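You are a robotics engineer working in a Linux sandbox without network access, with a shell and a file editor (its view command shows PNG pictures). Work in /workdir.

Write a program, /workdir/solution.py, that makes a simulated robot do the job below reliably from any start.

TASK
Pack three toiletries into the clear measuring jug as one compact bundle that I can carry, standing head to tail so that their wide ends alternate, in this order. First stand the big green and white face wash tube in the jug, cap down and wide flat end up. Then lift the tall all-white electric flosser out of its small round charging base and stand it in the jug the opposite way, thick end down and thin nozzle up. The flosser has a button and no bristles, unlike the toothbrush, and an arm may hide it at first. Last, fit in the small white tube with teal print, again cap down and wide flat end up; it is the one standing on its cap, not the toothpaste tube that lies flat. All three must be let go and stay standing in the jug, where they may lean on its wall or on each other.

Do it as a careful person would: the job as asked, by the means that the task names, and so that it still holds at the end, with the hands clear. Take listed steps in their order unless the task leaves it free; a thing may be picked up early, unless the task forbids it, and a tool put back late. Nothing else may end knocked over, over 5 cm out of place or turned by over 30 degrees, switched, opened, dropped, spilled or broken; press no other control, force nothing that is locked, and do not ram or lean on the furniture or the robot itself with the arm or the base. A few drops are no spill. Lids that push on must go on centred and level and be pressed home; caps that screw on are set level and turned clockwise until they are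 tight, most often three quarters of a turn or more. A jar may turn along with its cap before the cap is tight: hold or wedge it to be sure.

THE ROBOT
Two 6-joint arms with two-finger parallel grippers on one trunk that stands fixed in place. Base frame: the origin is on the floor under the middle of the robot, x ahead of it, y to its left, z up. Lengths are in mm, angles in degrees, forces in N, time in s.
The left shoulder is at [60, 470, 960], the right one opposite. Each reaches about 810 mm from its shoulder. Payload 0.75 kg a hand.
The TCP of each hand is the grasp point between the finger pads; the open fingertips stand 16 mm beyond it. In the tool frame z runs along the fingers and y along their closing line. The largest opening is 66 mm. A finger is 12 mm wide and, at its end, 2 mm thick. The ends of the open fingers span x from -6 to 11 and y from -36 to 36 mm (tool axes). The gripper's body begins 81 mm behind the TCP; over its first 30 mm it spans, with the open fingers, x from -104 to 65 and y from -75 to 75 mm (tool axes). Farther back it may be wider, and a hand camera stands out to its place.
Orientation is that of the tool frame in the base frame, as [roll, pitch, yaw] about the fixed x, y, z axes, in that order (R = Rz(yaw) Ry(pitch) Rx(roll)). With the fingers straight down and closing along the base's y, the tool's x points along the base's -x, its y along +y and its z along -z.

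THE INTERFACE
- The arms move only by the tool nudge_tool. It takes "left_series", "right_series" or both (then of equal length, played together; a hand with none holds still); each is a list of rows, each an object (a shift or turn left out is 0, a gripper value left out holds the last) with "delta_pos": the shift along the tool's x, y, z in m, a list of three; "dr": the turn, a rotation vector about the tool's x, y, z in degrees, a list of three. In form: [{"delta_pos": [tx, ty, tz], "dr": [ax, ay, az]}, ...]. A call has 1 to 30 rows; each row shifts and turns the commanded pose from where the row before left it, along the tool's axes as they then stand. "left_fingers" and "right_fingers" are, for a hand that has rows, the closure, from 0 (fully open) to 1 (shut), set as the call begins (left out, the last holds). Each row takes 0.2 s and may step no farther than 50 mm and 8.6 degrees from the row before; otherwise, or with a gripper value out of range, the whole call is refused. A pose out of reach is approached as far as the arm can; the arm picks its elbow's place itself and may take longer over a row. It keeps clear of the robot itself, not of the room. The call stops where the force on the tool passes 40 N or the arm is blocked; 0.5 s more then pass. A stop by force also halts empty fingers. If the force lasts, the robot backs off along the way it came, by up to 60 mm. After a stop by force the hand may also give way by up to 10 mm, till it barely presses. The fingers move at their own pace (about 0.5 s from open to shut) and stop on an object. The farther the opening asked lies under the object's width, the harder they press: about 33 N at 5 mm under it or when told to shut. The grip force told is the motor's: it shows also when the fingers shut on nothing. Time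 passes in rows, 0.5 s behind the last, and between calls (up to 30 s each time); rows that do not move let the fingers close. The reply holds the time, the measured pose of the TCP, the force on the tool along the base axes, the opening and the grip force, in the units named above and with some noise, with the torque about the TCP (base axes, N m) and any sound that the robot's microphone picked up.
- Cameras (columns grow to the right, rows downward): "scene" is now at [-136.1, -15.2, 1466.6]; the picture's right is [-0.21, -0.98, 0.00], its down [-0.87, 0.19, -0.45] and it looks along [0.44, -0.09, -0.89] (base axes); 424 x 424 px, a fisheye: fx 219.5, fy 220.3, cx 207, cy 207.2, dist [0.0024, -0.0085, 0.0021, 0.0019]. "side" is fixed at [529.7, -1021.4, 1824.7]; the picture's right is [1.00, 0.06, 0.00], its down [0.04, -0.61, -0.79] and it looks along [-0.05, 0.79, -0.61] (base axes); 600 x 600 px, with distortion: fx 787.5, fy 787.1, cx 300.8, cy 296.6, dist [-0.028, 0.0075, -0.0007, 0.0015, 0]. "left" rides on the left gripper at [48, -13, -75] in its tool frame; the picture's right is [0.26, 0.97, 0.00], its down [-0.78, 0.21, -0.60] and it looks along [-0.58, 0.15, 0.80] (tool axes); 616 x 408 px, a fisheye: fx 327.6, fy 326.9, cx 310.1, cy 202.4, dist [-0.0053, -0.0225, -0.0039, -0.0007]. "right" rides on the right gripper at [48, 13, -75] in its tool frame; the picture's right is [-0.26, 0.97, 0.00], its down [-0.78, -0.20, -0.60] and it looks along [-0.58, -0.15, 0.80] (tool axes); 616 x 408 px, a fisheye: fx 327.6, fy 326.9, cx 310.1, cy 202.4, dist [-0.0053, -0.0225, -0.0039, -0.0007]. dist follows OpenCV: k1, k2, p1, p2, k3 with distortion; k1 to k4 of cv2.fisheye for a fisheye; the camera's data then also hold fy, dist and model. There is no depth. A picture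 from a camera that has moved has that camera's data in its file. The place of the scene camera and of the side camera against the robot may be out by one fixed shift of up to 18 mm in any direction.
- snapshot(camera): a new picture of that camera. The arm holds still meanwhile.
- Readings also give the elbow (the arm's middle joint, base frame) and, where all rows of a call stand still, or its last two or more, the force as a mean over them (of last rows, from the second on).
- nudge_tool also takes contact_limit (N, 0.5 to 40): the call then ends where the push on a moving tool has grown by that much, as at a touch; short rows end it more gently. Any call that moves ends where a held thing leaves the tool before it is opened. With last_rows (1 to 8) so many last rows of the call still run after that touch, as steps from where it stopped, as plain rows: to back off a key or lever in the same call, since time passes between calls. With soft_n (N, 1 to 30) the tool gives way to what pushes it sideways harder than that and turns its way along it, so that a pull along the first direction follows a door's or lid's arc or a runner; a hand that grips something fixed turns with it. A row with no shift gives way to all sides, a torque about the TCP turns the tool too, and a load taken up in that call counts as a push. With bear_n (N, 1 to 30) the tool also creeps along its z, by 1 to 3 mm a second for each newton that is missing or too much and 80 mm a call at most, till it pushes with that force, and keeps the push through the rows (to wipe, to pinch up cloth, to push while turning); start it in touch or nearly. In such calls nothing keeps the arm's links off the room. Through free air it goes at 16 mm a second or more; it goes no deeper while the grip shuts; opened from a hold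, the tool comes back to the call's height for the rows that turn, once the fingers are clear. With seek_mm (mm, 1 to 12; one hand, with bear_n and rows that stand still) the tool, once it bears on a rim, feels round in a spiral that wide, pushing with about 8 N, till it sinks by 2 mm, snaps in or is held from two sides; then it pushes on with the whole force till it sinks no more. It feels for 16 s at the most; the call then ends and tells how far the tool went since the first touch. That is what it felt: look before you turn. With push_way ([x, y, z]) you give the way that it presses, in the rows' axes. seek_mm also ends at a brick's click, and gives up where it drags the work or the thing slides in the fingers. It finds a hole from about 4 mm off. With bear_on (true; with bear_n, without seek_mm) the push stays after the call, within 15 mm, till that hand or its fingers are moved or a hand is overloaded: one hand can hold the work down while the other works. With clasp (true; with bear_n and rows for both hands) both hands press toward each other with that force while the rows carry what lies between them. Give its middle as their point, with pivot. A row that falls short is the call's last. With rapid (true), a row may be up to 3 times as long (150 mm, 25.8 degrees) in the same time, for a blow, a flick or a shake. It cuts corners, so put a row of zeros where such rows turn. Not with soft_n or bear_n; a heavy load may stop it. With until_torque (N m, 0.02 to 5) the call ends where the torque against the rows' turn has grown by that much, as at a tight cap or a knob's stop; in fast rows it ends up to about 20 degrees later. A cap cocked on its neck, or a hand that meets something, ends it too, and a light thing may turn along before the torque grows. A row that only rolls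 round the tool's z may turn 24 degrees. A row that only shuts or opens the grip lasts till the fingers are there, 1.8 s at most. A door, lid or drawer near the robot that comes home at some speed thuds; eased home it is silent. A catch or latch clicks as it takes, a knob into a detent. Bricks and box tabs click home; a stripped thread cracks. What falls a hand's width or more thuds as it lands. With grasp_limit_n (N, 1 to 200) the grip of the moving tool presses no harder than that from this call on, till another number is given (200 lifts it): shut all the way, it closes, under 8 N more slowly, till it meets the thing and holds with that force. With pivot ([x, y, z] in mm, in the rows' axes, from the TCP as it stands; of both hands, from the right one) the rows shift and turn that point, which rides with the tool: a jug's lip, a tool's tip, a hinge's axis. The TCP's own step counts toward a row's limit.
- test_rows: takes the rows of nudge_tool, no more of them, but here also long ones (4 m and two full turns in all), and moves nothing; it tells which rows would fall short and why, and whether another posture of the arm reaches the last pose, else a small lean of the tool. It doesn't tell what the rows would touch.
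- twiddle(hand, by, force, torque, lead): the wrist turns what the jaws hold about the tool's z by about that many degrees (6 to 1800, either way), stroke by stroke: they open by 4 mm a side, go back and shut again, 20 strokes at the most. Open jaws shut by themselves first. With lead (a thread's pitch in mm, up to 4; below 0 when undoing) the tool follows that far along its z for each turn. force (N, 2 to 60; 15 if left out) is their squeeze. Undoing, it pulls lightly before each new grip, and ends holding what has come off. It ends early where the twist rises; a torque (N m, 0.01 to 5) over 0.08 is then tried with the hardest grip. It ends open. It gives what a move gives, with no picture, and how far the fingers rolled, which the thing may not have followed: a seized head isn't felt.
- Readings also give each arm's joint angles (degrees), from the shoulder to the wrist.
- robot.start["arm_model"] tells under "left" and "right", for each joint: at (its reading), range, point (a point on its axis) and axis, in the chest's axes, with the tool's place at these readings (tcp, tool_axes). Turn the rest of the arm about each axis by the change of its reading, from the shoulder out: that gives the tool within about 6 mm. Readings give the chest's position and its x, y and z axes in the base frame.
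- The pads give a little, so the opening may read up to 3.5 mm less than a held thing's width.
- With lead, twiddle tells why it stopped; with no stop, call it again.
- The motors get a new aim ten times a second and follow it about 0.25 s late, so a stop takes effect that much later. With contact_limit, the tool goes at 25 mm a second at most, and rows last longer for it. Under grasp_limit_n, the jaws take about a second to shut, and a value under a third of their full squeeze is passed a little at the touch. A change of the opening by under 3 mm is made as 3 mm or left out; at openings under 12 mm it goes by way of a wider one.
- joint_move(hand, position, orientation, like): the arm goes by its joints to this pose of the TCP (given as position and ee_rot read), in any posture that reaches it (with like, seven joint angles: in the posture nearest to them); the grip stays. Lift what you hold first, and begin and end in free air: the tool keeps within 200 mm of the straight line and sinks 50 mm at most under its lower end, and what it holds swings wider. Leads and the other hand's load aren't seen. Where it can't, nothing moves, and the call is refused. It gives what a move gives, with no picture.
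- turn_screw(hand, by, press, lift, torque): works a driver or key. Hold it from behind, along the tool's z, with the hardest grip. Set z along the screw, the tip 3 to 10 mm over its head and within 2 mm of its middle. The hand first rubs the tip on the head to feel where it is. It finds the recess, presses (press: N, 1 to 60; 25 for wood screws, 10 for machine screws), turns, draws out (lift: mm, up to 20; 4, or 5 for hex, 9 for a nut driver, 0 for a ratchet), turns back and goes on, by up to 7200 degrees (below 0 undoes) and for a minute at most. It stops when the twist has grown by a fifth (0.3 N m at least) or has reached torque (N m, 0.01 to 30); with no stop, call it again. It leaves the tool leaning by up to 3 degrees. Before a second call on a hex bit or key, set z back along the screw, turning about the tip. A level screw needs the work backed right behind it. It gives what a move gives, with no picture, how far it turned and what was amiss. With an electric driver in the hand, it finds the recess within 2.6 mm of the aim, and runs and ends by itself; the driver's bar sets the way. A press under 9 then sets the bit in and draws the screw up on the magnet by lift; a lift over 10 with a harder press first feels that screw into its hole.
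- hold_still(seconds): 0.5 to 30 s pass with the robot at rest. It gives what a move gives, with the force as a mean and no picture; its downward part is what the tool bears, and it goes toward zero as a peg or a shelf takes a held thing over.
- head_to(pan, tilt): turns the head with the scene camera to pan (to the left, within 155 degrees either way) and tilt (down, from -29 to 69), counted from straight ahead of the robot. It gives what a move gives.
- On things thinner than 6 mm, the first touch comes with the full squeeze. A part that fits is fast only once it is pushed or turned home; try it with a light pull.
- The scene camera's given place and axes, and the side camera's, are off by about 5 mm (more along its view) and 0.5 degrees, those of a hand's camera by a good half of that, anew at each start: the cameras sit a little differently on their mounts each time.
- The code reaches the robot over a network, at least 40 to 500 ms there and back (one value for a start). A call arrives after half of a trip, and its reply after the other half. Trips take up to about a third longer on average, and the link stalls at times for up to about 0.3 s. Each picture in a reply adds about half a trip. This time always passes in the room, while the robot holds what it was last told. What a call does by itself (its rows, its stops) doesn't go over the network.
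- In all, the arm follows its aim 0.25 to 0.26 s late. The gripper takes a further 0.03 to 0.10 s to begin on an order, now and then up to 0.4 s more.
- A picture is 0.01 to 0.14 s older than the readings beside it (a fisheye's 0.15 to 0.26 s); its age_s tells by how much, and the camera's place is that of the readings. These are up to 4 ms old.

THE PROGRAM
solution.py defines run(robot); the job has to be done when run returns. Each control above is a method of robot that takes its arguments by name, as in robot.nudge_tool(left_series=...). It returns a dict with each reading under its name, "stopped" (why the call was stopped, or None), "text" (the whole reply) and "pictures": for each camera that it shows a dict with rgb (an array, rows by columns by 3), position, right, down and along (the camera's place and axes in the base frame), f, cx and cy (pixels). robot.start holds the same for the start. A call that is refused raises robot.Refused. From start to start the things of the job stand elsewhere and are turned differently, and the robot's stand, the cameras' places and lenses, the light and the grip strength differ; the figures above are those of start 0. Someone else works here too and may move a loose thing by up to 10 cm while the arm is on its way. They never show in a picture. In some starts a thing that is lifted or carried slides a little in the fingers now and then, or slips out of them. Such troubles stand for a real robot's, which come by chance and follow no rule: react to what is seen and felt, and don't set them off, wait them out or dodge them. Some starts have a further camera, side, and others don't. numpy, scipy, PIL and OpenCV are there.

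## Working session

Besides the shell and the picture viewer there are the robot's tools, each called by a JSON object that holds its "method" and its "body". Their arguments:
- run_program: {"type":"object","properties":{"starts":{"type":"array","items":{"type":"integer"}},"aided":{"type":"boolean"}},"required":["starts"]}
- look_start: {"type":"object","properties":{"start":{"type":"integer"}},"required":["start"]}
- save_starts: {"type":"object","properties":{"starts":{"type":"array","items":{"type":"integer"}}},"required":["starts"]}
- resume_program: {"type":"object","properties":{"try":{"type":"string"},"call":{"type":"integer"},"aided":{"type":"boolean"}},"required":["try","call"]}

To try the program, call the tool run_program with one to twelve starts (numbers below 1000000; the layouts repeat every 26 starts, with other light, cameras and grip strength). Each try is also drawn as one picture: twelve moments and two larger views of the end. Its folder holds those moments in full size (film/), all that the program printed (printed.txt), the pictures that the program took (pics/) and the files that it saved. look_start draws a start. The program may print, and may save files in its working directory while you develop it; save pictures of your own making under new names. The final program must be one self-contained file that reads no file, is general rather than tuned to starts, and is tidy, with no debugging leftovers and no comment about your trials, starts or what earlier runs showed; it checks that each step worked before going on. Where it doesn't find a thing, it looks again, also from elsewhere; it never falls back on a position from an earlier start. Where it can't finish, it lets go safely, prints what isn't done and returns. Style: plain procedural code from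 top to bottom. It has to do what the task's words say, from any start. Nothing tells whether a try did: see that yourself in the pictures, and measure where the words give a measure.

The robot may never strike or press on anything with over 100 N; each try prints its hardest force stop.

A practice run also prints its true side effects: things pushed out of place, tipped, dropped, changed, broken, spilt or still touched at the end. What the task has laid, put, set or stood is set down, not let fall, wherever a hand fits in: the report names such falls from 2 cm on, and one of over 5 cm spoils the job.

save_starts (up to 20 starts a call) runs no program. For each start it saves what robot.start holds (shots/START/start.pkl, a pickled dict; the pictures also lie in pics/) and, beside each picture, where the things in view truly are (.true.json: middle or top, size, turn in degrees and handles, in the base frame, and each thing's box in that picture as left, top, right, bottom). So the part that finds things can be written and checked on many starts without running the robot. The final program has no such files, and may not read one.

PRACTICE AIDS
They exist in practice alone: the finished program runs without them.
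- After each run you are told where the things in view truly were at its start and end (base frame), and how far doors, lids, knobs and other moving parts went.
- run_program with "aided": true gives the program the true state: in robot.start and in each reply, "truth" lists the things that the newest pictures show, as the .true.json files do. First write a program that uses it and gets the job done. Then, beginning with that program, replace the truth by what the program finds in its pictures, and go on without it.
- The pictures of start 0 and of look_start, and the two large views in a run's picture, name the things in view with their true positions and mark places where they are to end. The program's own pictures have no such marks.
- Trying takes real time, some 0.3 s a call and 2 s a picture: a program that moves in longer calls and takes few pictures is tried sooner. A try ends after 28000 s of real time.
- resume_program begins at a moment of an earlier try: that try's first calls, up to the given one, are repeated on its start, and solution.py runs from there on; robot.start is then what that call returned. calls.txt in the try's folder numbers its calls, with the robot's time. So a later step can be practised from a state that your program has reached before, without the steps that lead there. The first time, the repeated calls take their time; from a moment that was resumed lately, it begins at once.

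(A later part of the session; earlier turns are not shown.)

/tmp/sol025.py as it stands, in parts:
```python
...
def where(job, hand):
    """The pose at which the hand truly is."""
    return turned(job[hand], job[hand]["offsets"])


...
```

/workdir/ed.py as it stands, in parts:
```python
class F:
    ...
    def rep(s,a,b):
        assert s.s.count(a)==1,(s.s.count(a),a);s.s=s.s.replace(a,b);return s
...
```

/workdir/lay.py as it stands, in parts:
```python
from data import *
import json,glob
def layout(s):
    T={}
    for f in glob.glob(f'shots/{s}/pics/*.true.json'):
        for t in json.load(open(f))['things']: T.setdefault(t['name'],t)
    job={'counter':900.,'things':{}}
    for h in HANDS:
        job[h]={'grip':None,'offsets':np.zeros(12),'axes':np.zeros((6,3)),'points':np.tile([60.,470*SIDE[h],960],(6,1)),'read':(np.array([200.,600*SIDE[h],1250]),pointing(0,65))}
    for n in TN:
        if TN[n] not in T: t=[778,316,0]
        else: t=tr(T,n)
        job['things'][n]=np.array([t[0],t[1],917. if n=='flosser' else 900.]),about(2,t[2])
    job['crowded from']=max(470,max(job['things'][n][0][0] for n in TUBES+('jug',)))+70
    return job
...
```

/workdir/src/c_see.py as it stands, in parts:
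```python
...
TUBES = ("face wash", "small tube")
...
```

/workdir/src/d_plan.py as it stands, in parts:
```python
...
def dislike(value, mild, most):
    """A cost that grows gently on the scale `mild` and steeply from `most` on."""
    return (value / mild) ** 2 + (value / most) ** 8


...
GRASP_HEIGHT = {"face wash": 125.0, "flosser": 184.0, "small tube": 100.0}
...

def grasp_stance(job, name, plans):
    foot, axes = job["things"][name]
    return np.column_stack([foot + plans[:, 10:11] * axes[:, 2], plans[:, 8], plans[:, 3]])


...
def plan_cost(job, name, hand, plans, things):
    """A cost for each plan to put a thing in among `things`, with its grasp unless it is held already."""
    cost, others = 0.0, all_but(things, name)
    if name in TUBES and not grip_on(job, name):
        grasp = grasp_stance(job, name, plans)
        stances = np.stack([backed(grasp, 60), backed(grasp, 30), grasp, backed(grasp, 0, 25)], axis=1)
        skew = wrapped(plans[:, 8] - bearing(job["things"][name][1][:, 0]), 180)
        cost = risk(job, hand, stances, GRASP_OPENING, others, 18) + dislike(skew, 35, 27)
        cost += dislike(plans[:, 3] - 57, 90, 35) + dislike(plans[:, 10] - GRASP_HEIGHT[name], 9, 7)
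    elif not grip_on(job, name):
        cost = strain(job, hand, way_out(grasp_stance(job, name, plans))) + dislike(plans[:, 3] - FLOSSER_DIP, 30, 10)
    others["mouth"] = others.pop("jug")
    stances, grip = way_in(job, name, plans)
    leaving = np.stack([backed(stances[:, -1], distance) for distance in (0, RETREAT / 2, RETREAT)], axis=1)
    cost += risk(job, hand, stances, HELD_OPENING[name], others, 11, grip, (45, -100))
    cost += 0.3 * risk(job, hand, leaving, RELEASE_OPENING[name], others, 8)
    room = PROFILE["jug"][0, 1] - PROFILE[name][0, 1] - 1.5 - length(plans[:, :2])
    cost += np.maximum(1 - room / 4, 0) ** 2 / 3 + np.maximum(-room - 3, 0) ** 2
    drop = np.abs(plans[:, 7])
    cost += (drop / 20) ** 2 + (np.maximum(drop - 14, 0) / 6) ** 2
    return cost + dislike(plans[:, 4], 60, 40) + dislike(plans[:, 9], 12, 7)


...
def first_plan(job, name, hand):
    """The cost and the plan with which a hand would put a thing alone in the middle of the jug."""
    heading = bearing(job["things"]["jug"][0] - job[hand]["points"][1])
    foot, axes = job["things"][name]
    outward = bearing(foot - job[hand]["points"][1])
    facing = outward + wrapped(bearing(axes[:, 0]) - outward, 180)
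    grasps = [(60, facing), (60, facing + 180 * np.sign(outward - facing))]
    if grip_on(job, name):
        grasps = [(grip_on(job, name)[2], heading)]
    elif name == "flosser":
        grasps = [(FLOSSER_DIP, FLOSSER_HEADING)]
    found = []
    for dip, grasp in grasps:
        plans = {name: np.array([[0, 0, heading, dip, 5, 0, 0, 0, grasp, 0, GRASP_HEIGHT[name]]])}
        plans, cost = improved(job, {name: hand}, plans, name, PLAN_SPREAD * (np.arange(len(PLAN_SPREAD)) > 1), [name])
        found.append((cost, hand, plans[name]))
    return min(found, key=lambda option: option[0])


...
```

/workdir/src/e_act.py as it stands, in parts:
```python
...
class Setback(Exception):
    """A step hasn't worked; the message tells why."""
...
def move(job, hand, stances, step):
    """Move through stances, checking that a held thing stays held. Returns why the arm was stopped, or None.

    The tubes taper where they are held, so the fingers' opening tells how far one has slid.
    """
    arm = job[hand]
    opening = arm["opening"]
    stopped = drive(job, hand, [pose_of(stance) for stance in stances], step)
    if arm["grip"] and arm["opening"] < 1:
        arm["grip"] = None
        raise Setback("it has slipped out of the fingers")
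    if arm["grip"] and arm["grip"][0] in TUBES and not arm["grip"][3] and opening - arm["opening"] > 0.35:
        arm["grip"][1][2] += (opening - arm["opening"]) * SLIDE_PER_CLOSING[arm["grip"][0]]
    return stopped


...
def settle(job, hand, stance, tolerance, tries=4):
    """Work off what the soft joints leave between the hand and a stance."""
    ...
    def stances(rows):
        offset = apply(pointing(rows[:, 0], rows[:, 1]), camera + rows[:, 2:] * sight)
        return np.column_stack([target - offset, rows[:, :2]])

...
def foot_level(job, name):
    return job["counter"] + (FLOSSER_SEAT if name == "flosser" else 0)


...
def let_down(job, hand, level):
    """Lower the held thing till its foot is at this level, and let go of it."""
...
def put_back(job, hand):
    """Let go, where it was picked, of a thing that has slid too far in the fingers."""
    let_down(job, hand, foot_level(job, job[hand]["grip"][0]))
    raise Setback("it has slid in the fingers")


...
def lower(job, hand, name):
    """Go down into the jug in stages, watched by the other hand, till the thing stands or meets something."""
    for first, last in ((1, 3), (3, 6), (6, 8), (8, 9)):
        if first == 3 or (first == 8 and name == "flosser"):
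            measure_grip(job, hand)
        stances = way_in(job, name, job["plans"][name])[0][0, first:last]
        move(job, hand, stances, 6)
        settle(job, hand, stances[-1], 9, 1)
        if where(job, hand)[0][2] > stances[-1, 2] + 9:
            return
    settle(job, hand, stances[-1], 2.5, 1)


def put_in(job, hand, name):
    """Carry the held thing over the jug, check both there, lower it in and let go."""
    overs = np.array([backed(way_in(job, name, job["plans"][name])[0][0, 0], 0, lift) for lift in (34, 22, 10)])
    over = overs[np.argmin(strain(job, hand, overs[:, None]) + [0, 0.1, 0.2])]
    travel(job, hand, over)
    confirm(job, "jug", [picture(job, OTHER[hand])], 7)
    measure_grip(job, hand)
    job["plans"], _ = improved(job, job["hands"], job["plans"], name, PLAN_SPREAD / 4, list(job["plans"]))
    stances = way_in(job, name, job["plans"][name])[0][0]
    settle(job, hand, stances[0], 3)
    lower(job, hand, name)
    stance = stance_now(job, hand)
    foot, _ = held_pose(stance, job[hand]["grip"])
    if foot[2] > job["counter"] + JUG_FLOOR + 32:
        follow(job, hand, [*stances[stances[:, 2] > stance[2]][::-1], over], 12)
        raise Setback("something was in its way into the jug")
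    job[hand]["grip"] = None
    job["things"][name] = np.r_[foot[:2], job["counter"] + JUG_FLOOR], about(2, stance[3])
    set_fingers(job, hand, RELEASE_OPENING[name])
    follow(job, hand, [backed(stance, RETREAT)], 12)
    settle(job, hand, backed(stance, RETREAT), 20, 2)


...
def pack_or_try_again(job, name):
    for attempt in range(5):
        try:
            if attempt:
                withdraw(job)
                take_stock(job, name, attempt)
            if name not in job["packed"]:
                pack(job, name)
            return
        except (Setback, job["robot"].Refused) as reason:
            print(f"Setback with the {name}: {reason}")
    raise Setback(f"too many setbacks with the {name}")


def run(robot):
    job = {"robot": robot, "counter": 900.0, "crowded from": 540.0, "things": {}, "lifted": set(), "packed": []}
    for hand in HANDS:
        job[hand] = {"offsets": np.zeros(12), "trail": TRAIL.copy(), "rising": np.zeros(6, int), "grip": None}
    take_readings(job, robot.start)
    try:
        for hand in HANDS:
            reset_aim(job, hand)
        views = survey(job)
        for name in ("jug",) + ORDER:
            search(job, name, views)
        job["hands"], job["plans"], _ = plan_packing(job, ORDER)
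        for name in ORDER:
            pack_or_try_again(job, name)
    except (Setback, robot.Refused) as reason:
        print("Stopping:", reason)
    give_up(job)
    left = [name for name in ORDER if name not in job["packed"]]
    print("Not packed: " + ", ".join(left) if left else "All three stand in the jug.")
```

```bash
cd /workdir && cat > /tmp/e8.py <<'EOF'
from ed import F
with F('src/e_act.py') as f:
    f.rep('''        move(job, hand, stances, 6)
        settle(job, hand, stances[-1], 9, 1)
        if where(job, hand)[0][2] > stances[-1, 2] + 9:
            return
''','''        for way in (stances, stances[-1:]):
            move(job, hand, way, 6)
            if where(job, hand)[0][2] < stances[-1, 2] + 9:
                break
        else:
            return
''')
    f.rep('''        arm["grip"] = None
        raise Setback("it has slipped out of the fingers")''','''        job["slipped"].add(arm["grip"][0])
        arm["grip"] = None
        raise Setback("it has slipped out of the fingers")''')
    f.rep('''    let_down(job, hand, foot_level(job, job[hand]["grip"][0]))
''','''    name = job[hand]["grip"][0]
    job["slipped"].add(name)
    let_down(job, hand, foot_level(job, name))
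''')
    f.rep('''JUG_FLOOR + 32:''','''JUG_FLOOR + 32 + deeper(job, name) / 2:''')
    f.rep('for attempt in range(5):','for attempt in range(8):')
    f.rep('''    job = {"robot": robot, "counter": 900.0, "crowded from": 540.0, "things": {}, "lifted": set(), "packed": []}''','''    job = {"robot": robot, "counter": 900.0, "crowded from": 540.0, "things": {},
           "lifted": set(), "slipped": set(), "packed": []}''')
with F('src/d_plan.py') as f:
    f.rep('''def grasp_stance(job''','''def deeper(job, name):
    """How much lower than usual a thing is gripped: a tube that has slipped is given a deeper hold."""
    return 12.0 if name in TUBES and name in job["slipped"] else 0.0


def grasp_stance(job''')
    f.rep('''        cost += dislike(plans[:, 3] - 57, 90, 35) + dislike(plans[:, 10] - GRASP_HEIGHT[name], 9, 7)''','''        cost += dislike(plans[:, 3] - 57, 90, 35)
        cost += dislike(plans[:, 10] - GRASP_HEIGHT[name] + deeper(job, name), 9, 7)''')
    f.rep('''(np.maximum(drop - 14, 0) / 6) ** 2''','''(np.maximum(drop - 14 - deeper(job, name) / 2, 0) / 6) ** 2''')
    f.rep('''    found = []
    for dip, grasp in grasps:
        plans = {name: np.array([[0, 0, heading, dip, 5, 0, 0, 0, grasp, 0, GRASP_HEIGHT[name]]])}''','''    found, height = [], GRASP_HEIGHT[name] - deeper(job, name)
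    for dip, grasp in grasps:
        plans = {name: np.array([[0, 0, heading, dip, 5, 0, 0, 0, grasp, 0, height]])}''')
with F('lay.py') as f:
    f.rep("job={'counter':900.,'things':{}}","job={'counter':900.,'things':{},'slipped':set(os.environ.get('SL','').split(','))}")
    f.rep('import json,glob','import json,glob,os')
EOF
PYTHONPATH=. python3 /tmp/e8.py && ./mk.sh final && (SL="face wash,small tube" OMP_NUM_THREADS=1 python3 lay.py 0 1 3 7 9 > /tmp/a.txt & OMP_NUM_THREADS=1 python3 lay.py 0 1 3 7 9 > /tmp/b.txt; wait); cat /tmp/a.txt /tmp/b.txt | sed 's/  */ /g'
```

```text
 0 3.72 |r dip 63 ln 7 1 r 24 g-12 dr 1 H 11 T 11 w 575|l dip 19 ln 7 -2 r 29 g 0 dr 5 H 20 T 9 w 584|r dip 76 ln 3 -5 r 26 g-10 dr 15 H 4 T 9 w 563 12
 1 4.84 |r dip 58 ln 8 1 r 24 g-11 dr 3 H 11 T 11 w 584|l dip 19 ln 11 3 r 29 g 0 dr 0 H 27 T 9 w 589|r dip 76 ln 26 -3 r 29 g -7 dr 22 H -3 T 11 w 590 12
 3 4.23 |l dip 67 ln 12 -1 r 23 g-10 dr 7 H 10 T 12 w 586|l dip 16 ln -0 0 r 29 g 0 dr 1 H 31 T 10 w 540|r dip 56 ln 14 -3 r 31 g -8 dr 20 H -3 T 8 w 590 13
 7 4.04 |r dip 69 ln 7 -4 r 23 g-10 dr 9 H 9 T 13 w 554|l dip 23 ln 6 3 r 29 g 0 dr 1 H 27 T 7 w 568|r dip 81 ln 8 1 r 24 g -7 dr 21 H -4 T 10 w 570 12
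 9 6.07 |l dip 66 ln 14 0 r 24 g-11 dr 5 H 9 T 11 w 588|l dip 19 ln 3 3 r 30 g 0 dr 1 H 30 T 8 w 568|r dip 54 ln 27 -6 r 17 g -8 dr 22 H 0 T 5 w 592 12
 0 2.27 |r dip 58 ln 5 0 r 23 g 1 dr 4 H 11 T 12 w 578|l dip 19 ln 5 1 r 28 g 0 dr 1 H 32 T 10 w 569|r dip 72 ln 14 -0 r 28 g 4 dr 16 H 7 T 14 w 588 12
 1 2.67 |r dip 57 ln 5 -4 r 22 g 1 dr 7 H 10 T 14 w 557|l dip 19 ln 12 3 r 28 g 0 dr 1 H 30 T 9 w 576|r dip 73 ln 9 0 r 29 g 4 dr 16 H 4 T 14 w 581 12
 3 2.41 |l dip 60 ln 11 -0 r 24 g 1 dr 3 H 12 T 11 w 574|l dip 16 ln -0 2 r 28 g 0 dr 1 H 31 T 10 w 543|r dip 56 ln 18 -3 r 31 g 5 dr 15 H 7 T 10 w 589 12
 7 2.23 |r dip 66 ln 5 -3 r 23 g 2 dr 6 H 10 T 12 w 568|l dip 23 ln 7 -0 r 28 g 0 dr 2 H 34 T 9 w 574|r dip 73 ln 5 0 r 27 g 4 dr 15 H 6 T 13 w 568 12
 9 4.46 |l dip 60 ln 13 1 r 24 g 0 dr 3 H 12 T 12 w 571|l dip 19 ln 3 2 r 28 g 0 dr 1 H 32 T 10 w 559|r dip 57 ln 9 -3 r 25 g 6 dr 19 H 1 T 11 w 592 12
```

```bash
cd /workdir && ls && wc -l src/*.py solution.py && cat mk.sh
```

```text
__pycache__
ba.py
build.sh
cache.py
cal1.py
cal2.py
cal3.py
calib0.py
crop.py
crop2.py
data.py
dev.txt
ed.py
errfit.py
ev.sh
fr.py
fr2.py
ftip.py
geo.py
lay.py
lg.sh
mk.sh
mont.py
pics
rect.py
runs
shots
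show.py
solution.py
src
src_020
src_024
src_025
start0
t1.py
t10.py
t11.py
t12.py
t13.py
t14.py
t15.py
t16.py
t17.py
t18.py
t19.py
t2.py
t3.py
t4.py
t5.py
t6.py
t7.py
t8.py
t9.py
truth_tab.py
v
zoom0.py
zoom1.py
   224 src/a_base.py
   155 src/b_cam.py
   287 src/c_see.py
   376 src/d_plan.py
    96 src/dev.py
   591 src/e_act.py
    35 src/probe1.py
    19 src/probe2.py
    23 src/probe3.py
    21 src/probe4.py
  1633 solution.py
  3460 total
#!/bin/bash
cd /workdir; if [ "$1" = final ]; then ./build.sh src/[a-f]_*.py; else ./build.sh src/[a-f]_*.py src/dev.py; fi
```

```bash
cd /workdir && cat src/d_plan.py
```

```text
# ---------------------------------------------------------------- clearance

# A stance is the row x, y, z, heading, dip of a hand whose fingers close level.
# A grip is: the thing's name, the grasp point from its foot (x along the heading, z along its axis), the
# hand's dip at which it is upright, and its turn about its axis (90 for a tube that is held by its edges).
UPPER_ARM, FOREARM, WRIST_TO_TIP = 306.0, 300.0, 200.0
FINGER = np.array([[12, -1, 11, 4], [0, -7, 13, 8], [-13, -13, 16, 13], [-26, -18, 20, 18],
                   [-40, -24, 25, 22], [-58, -31, 26, 25]], float)
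BODY = np.array([[x, y, -97, 20] for x in (-20, 11) for y in (-57, -28, 0, 28, 57)]
                + [[-80, 0, -105, 30], [-52, 0, -107, 22], [43, 0, -95, 22], [0, 0, -140, 38], [0, 0, -195, 38]], float)


def pose_of(stance):
    return stance[..., :3], pointing(stance[..., 3], stance[..., 4])


def stance_of(pose):
    heading = wrapped(bearing(pose[1][:, 1]) - 90)
    ahead, _, up = about(2, -heading) @ pose[1][:, 2]
    return np.r_[pose[0], heading, np.degrees(np.arctan2(-up, ahead))]


def backed(stance, distance, lift=0.0):
    """The stance drawn back along the fingers, and lifted."""
    moved = np.array(stance, float)
    moved[..., :3] += lift * UP - distance * pose_of(moved)[1][..., 2]
    return moved


def held_pose(stance, grip):
    axes = about(2, stance[..., 3]) @ about(1, stance[..., 4] - grip[2])
    return stance[..., :3] - apply(axes, grip[1]), axes @ about(2, grip[3])


def hand_balls(opening):
    """Balls (x, y, z, radius) in the tool's axes that make up the hand."""
    balls = []
    for (z, low, high, thickness), side in itertools.product(FINGER, (1, -1)):
        radius = 6 + max(-z, 0) / 10
        balls += [[x, side * (opening / 2 + thickness - radius), z, radius] for x in {low + radius, high - radius}]
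    return np.r_[balls, BODY]


def thing_balls(name):
    """Balls in a thing's frame that make it up. Only those round its foot stand out to its surface."""
    heights = np.arange(16, height_of(name), 17.0)
    balls = [np.r_[point, 3] for point in arc(PROFILE[name][0, 1] - 3, 3, 0, 157.5, 8)]
    for z, wide, thick in zip(heights, *section(name, heights)):
        radius = max(thick, 6) - 2
        reach = max(wide - 2 - radius, 0)
        balls += [[x, 0, z, radius] for x in ({-reach, 0, reach} if reach > 4 else {0})]
    return np.array(balls)


def gap_to(name, pose, points):
    """Distances from points to a thing, or to the "mouth" of the jug for a hand that works in it.

    Deep in the mouth, where a touch does no harm, the wall counts less.
    """
    shape = "jug" if name == "mouth" else name
    x, y, z = np.moveaxis((points - pose[0][..., None, :]) @ pose[1], -1, 0)
    wide, thick = section(shape, z)
    above = z - height_of(shape)
    beside = np.hypot(np.maximum(np.abs(x) - wide + thick, 0), y) - thick
    if name == "mouth":
        above = above + 0.7 * np.maximum(beside - 8, 0)
        beside = -beside - 1.5 + np.clip(-above / 6 - 2, 0, 7)
    gap = np.hypot(np.maximum(beside, 0), np.maximum(above, 0)) + np.minimum(np.maximum(beside, above), 0)
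    if shape == "jug":
        handle = np.sqrt((x - np.clip(x, 66, 93)) ** 2 + y ** 2 + (z - np.clip(z, 45, 128)) ** 2) - 9
        spout = np.sqrt((x + JUG_SPOUT - 7) ** 2 + y ** 2 + (z - height_of(shape) + 7) ** 2) - 7
        gap = np.minimum(gap, np.minimum(np.where(x > 60, handle, np.inf), spout))
    return gap


def shortfall(gap, wanted):
    """A cost for gaps under the wanted one, and more for overlaps, over the stances of a way (last axis)."""
    lack = np.maximum(1 - gap / wanted, 0) ** 2 + np.maximum(0.5 - gap / 4, 0) ** 2
    return lack.max(axis=-1) + lack.mean(axis=-1)


def dislike(value, mild, most):
    """A cost that grows gently on the scale `mild` and steeply from `most` on."""
    return (value / mild) ** 2 + (value / most) ** 8


def strain(job, hand, stances):
    """A cost for ways that come near the end of the arm's reach, or straighten, fold or twist its wrist."""
    position, axes = pose_of(stances)
    wrist = position - WRIST_TO_TIP * axes[..., 2] - job[hand]["points"][1]
    span = length(wrist)
    bend = np.arccos(np.clip((span ** 2 + FOREARM ** 2 - UPPER_ARM ** 2) / (2 * span * FOREARM), -1, 1))
    slope = np.degrees(np.arcsin(wrist[..., 2] / span) - bend)
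    local = np.swapaxes(pointing(bearing(wrist), -slope), -1, -2) @ axes
    pitch = np.degrees(np.arccos(np.clip(local[..., 2, 2], -1, 1)))
    twist = np.maximum(np.abs(bearing(local[..., 2])), np.abs(bearing(local[..., 2, :] * [-1, 1, 1])))
    return (shortfall(598 - span, 7) + 0.05 * shortfall(598 - span, 40) + shortfall(span - 230, 40)
            + 0.5 * shortfall(pitch - 5, 15) + shortfall(124 - pitch, 8) + shortfall(170 - twist, 30))


def risk(job, hand, stances, opening, things, margin, grip=None, floors=(45, 45)):
    """A cost for each way (stances along the last axis but one) that passes closer than `margin` to anything.

    `floors` are the heights over the counter that count as taken up, for the hand and for what it holds.
    """
    balls = hand_balls(opening)
    parts = [(placed(pose_of(stances), balls[:, :3]), balls[:, 3], floors[0], margin)]
    if grip:
        balls = thing_balls(grip[0])
        parts.append((placed(held_pose(stances, grip), balls[:, :3]), balls[:, 3], floors[1], margin + 4))
    cost = strain(job, hand, stances)
    for points, radii, lowest, wanted in parts:
        x, z = points[..., 0], points[..., 2] - job["counter"]
        crowd = np.minimum(np.maximum(job["crowded from"] - x, z - 140), job["crowded from"] + 60 - x)
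        gaps = [z - lowest, crowd]
        gaps += [gap_to(name, pose, points) for name, pose in things.items() if not grip or name != grip[0]]
        cost = cost + sum(shortfall(np.min(gap - radii, axis=-1), wanted) for gap in gaps)
    return cost


def crowding(stances, others):
    """A cost for each way on which the hand comes near the other hand at any of its stances."""
    apart = length(backed(stances, 80)[..., None, :3] - backed(others, 80)[:, :3])
    return shortfall(apart.min(axis=-1) - 210, 50)


def line_of(start, end, count):
    """`count` stances from `start` to `end`, both included; there may be many of each."""
    return np.moveaxis(np.linspace(start, end, count), 0, -2)


# ---------------------------------------------------------------- planning

# A plan for one thing is the row: its spot in the jug (x, y), the hand's heading there, its dip,
# the thing's lean as it enters, the shift (x, y) of its foot as it enters, the height of the foot
# over the jug's floor at the release, the hand's heading at the grasp, the thing's lean at the release,
# the height on the thing of the grasp point.
ORDER = ("face wash", "flosser", "small tube")
GRASP_HEIGHT = {"face wash": 125.0, "flosser": 184.0, "small tube": 100.0}
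HELD_OPENING = {"face wash": 11.0, "flosser": 7.0, "small tube": 8.0}
SLIDE_PER_CLOSING = {"face wash": 3.0, "small tube": 3.6}
RELEASE_OPENING = {"face wash": 25.0, "flosser": 32.0, "small tube": 18.0}
GRASP_OPENING, RETREAT = 44.0, 60.0
FLOSSER_HEADING, FLOSSER_DIP = -13.0, 17.0
PLAN_SPREAD = np.array([4, 4, 20, 8, 7, 7, 7, 4, 8, 2, 2.0])


def all_but(things, name):
    return {other: pose for other, pose in things.items() if other != name}


def middle_of(job, name):
    foot, axes = job["things"][name]
    return foot + axes[:, 2] * height_of(name) / 2


def nearer_hand(job, point):
    return min(HANDS, key=lambda hand: length(point - job[hand]["points"][1]))


def deeper(job, name):
    """How much lower than usual a thing is gripped: a tube that has slipped is given a deeper hold."""
    return 12.0 if name in TUBES and name in job["slipped"] else 0.0


def grasp_stance(job, name, plans):
    foot, axes = job["things"][name]
    return np.column_stack([foot + plans[:, 10:11] * axes[:, 2], plans[:, 8], plans[:, 3]])


def way_out(stance):
    """The stances by which the flosser is lifted from its base and drawn out from beside the mirror."""
    ahead = np.r_[about(2, FLOSSER_HEADING)[:, 0], 0, 0]
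    return np.stack([backed(stance, 0, lift) - back * ahead for lift, back in ((25, 0), (30, 110), (95, 230))], axis=-2)


def grip_on(job, name):
    """The grip in which a thing is held, or None."""
    grips = [job[hand]["grip"] for hand in HANDS]
    return next((grip for grip in grips if grip and grip[0] == name), None)


def way_in(job, name, plans):
    """The stances, from over the jug down to the release, that put a thing on its spot, and the grip."""
    grip = grip_on(job, name) or (name, plans[:, None, 10:11] * UP, plans[:, 3:4], 0)
    heading, dip, lean = plans[:, 2:5].T
    over = height_of("jug") + 16 + PROFILE[name][0, 1] * np.abs(np.sin(np.radians(lean)))
    start = np.column_stack([plans[:, :2] + plans[:, 5:7], over, heading, dip - lean])
    end = np.column_stack([plans[:, :2], JUG_FLOOR + np.abs(plans[:, 7]), heading, dip - plans[:, 9]])
    stances = line_of(start, end, 9)
    stances[..., :3] += job["things"]["jug"][0] + stances[..., :3] - held_pose(stances, grip)[0]
    return stances, grip


def plan_cost(job, name, hand, plans, things):
    """A cost for each plan to put a thing in among `things`, with its grasp unless it is held already."""
    cost, others = 0.0, all_but(things, name)
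    if name in TUBES and not grip_on(job, name):
        grasp = grasp_stance(job, name, plans)
        stances = np.stack([backed(grasp, 60), backed(grasp, 30), grasp, backed(grasp, 0, 25)], axis=1)
        skew = wrapped(plans[:, 8] - bearing(job["things"][name][1][:, 0]), 180)
        cost = risk(job, hand, stances, GRASP_OPENING, others, 18) + dislike(skew, 35, 27)
        cost += dislike(plans[:, 3] - 57, 90, 35)
        cost += dislike(plans[:, 10] - GRASP_HEIGHT[name] + deeper(job, name), 9, 7)
    elif not grip_on(job, name):
        cost = strain(job, hand, way_out(grasp_stance(job, name, plans))) + dislike(plans[:, 3] - FLOSSER_DIP, 30, 10)
    others["mouth"] = others.pop("jug")
    stances, grip = way_in(job, name, plans)
    leaving = np.stack([backed(stances[:, -1], distance) for distance in (0, RETREAT / 2, RETREAT)], axis=1)
    cost += risk(job, hand, stances, HELD_OPENING[name], others, 11, grip, (45, -100))
    cost += 0.3 * risk(job, hand, leaving, RELEASE_OPENING[name], others, 8)
    room = PROFILE["jug"][0, 1] - PROFILE[name][0, 1] - 1.5 - length(plans[:, :2])
    cost += np.maximum(1 - room / 4, 0) ** 2 / 3 + np.maximum(-room - 3, 0) ** 2
    drop = np.abs(plans[:, 7])
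    cost += (drop / 20) ** 2 + (np.maximum(drop - 14 - deeper(job, name) / 2, 0) / 6) ** 2
    return cost + dislike(plans[:, 4], 60, 40) + dislike(plans[:, 9], 12, 7)


def joint_cost(job, hands, plans, counted):
    """The cost of the plans (one row or many for each thing) for the things `counted`."""
    things, cost = dict(job["things"]), 0.0
    count = max(len(plan) for plan in plans.values())
    for name, plan in plans.items():
        plan = np.broadcast_to(plan, (count, len(PLAN_SPREAD)))
        if name in counted:
            cost = cost + plan_cost(job, name, hands[name], plan, things)
        foot = things["jug"][0] + np.column_stack([plan[:, :2], np.full(count, JUG_FLOOR)])
        things[name] = foot[:, None], about(2, plan[:, None, 2])
    return cost


def improved(job, hands, plans, name, spread, counted, effort=(7, 64)):
    """The plans with the one for `name` made better, and the cost of those `counted`."""
    fixed = (3, 8, 10) if grip_on(job, name) else (8, 10) if name == "flosser" else ()
    spread = spread * ~np.isin(np.arange(len(spread)), fixed)
    plan, cost = minimise(lambda trials: joint_cost(job, hands, {**plans, name: trials}, counted),
                          plans[name], spread, *effort)
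    return {**plans, name: plan[None]}, cost


def first_plan(job, name, hand):
    """The cost and the plan with which a hand would put a thing alone in the middle of the jug."""
    heading = bearing(job["things"]["jug"][0] - job[hand]["points"][1])
    foot, axes = job["things"][name]
    outward = bearing(foot - job[hand]["points"][1])
    facing = outward + wrapped(bearing(axes[:, 0]) - outward, 180)
    grasps = [(60, facing), (60, facing + 180 * np.sign(outward - facing))]
    if grip_on(job, name):
        grasps = [(grip_on(job, name)[2], heading)]
    elif name == "flosser":
        grasps = [(FLOSSER_DIP, FLOSSER_HEADING)]
    found, height = [], GRASP_HEIGHT[name] - deeper(job, name)
    for dip, grasp in grasps:
        plans = {name: np.array([[0, 0, heading, dip, 5, 0, 0, 0, grasp, 0, height]])}
        plans, cost = improved(job, {name: hand}, plans, name, PLAN_SPREAD * (np.arange(len(PLAN_SPREAD)) > 1), [name])
        found.append((cost, hand, plans[name]))
    return min(found, key=lambda option: option[0])


def polished(job, hands, plans, rounds):
    names = list(plans)
    for repeat in range(rounds):
        for name in reversed(names):
            plans, cost = improved(job, hands, plans, name, PLAN_SPREAD / (1 + repeat), names[names.index(name):], (9, 80))
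    return cost, plans


def plan_packing(job, names):
    """Choose a hand and a plan for each of the things still to be packed, so that all get room."""
    hands, alone = {}, {}
    for name in names:
        options = HANDS
        if grip_on(job, name):
            options = [job["hands"][name]]
        elif name == "flosser":
            options = [nearer_hand(job, job["things"][name][0])]
        _, hands[name], alone[name] = min((first_plan(job, name, hand) for hand in options), key=lambda o: o[0])
    ring = {"face wash": (20, 0), "flosser": (24, 135), "small tube": (25, 240)}
    found = []
    for start, way in itertools.product(range(0, 360, 40), (1, -1)):
        plans, total = {name: alone[name].copy() for name in names}, 0.0
        for name in names:
            radius, angle = ring[name]
            plans[name][0, :2] = radius * about(2, start + way * angle)[:2, 0]
        for name in names:
            plans, cost = improved(job, hands, plans, name, PLAN_SPREAD * np.where(np.arange(len(PLAN_SPREAD)) < 2, 0.3, 1), [name])
            total += cost
        found.append((total, plans))
    found = [polished(job, hands, plans, 2) for _, plans in sorted(found, key=lambda option: option[0])[:3]]
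    cost, plans = min(found, key=lambda option: option[0])
    return hands, plans, cost


# The ways to take a lying tube so that it can be turned upright: heading from its axis, dip, leeway of the dip.
EDGE_GRIPS = ((0, 111, 8), (180, 52, 18))


def by_edges(job, pose, rows):
    """Stances that take a lying tube by its edges. A row begins: height on the tube, heading from its axis, dip."""
    tips = pose[0] + rows[:, :1] * pose[1][..., 2]
    tips[:, 2] = np.maximum(tips[:, 2], job["counter"] + 8)
    heading, dip = bearing(pose[1][..., 2]) + rows[:, 1], rows[:, 2]
    return np.column_stack([tips - apply(pointing(heading, dip), np.array([4, 0, 12])), heading, dip])


def low_risk(job, hand, name, stances):
    """A cost for coming down to each of the stances round a lying tube, and for leaving it."""
    way = np.stack([backed(stances, *back) for back in ((70, 0), (35, 0), (0, 0), (0, 60))], axis=1)
    return risk(job, hand, way, WIDEST, all_but(job["things"], name), 12, None, (-15, 0))


def plan_edge_grip(job, name):
    """The cost, hand and stance with which a lying tube is best taken, to be turned upright."""
    pose, found = job["things"][name], []
    for hand, (flip, dip, leeway) in itertools.product(HANDS, EDGE_GRIPS):
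        wanted = np.array([0.6 * height_of(name), flip, dip])

        def cost(rows):
            off = dislike(rows - wanted, [30, 25, 3 * leeway], [0.13 * height_of(name), 12, leeway]).sum(axis=1)
            return low_risk(job, hand, name, by_edges(job, pose, rows)) + off

        row, least = minimise(cost, wanted, [8, 5, leeway / 2])
        found.append((least, hand, by_edges(job, pose, row[None])[0]))
    return min(found, key=lambda option: option[0])


def plan_drag(job, name):
    """The cost, hand and stances with which a lying tube is best drawn to where it can be turned upright.

    It stays between where it lies, where it has stood and the jug, for there the counter is known to bear it.
    """
    pose, balls, found = job["things"][name], thing_balls(name), []
    known = np.array([pose[0], middle_of(job, name), job["vacated"], job["things"]["jug"][0]])[:, :2]

    def ways(rows):
        start = by_edges(job, pose, rows)
        return line_of(start, start + rows[:, 3:] @ np.eye(5)[[0, 1, 3]], 4)

    def cost(rows):
        way = ways(rows)
        swing = about(2, way[:, 1:, 3] - way[:, :1, 3])
        feet, axes = way[:, 1:, :3] + apply(swing, pose[0] - way[:, :1, :3]), swing @ pose[1]
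        points, end = placed((feet, axes), balls[:, :3]), (feet[:, -1], axes[:, -1])
        total = sum(low_risk(job, hand, name, way[:, stage]) for stage in (0, 2, 3))
        for other, place in all_but(job["things"], name).items():
            total += shortfall(np.min(gap_to(other, place, points) - balls[:, 3], axis=-1), 8)
        later = [np.tile([0.6 * height_of(name), *grip[:2]], (len(rows), 1)) for grip in EDGE_GRIPS]
        total += np.min([low_risk(job, arm, name, by_edges(job, end, grip)) for arm in HANDS for grip in later], axis=0)
        borne = placed(end, np.outer([0, height_of(name) / 2], UP))[..., :2]
        total += dislike(length(borne - np.clip(borne, known.min(axis=0), known.max(axis=0))), 40, 30).sum(axis=1)
        return total + dislike(rows - wanted, [40, 25, 90, 150, 150, 150], [28, 12, 55, 130, 130, 150]).sum(axis=1)

    for hand, flip in itertools.product(HANDS, (0, 180)):
        wanted = np.array([0.3 * height_of(name), flip, 90, 0, 0, 0])
        row, least = minimise(cost, wanted, [8, 4, 20, 35, 35, 45], 10, 120)
        found.append((least, hand, ways(row[None])[0]))
    return min(found, key=lambda option: option[0])


def plan_set_down(job, hand):
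    """The stance in which the held thing hangs upright over a free spot near where a tube has stood."""
    grip, vacated = job[hand]["grip"], job["vacated"]

    def ways(rows):
        end = np.column_stack([rows[:, :2], np.full(len(rows), job["counter"]), rows[:, 2], np.full(len(rows), grip[2])])
        end[:, :3] += end[:, :3] - held_pose(end, grip)[0]
        return np.stack([backed(end, *back) for back in ((0, 60), (0, 30), (0, 0), (RETREAT, 0))], axis=1)

    def cost(rows):
        near = risk(job, hand, ways(rows), WIDEST, job["things"], 25, grip, (5, -100))
        return near + dislike(length(rows[:, :2] - vacated[:2]), 80, 55)

    guesses = [[*vacated[:2], heading] for heading in range(0, 360, 10)]
    return ways(minimise(cost, guesses, [20, 20, 15])[0][None])[0, 0]
```

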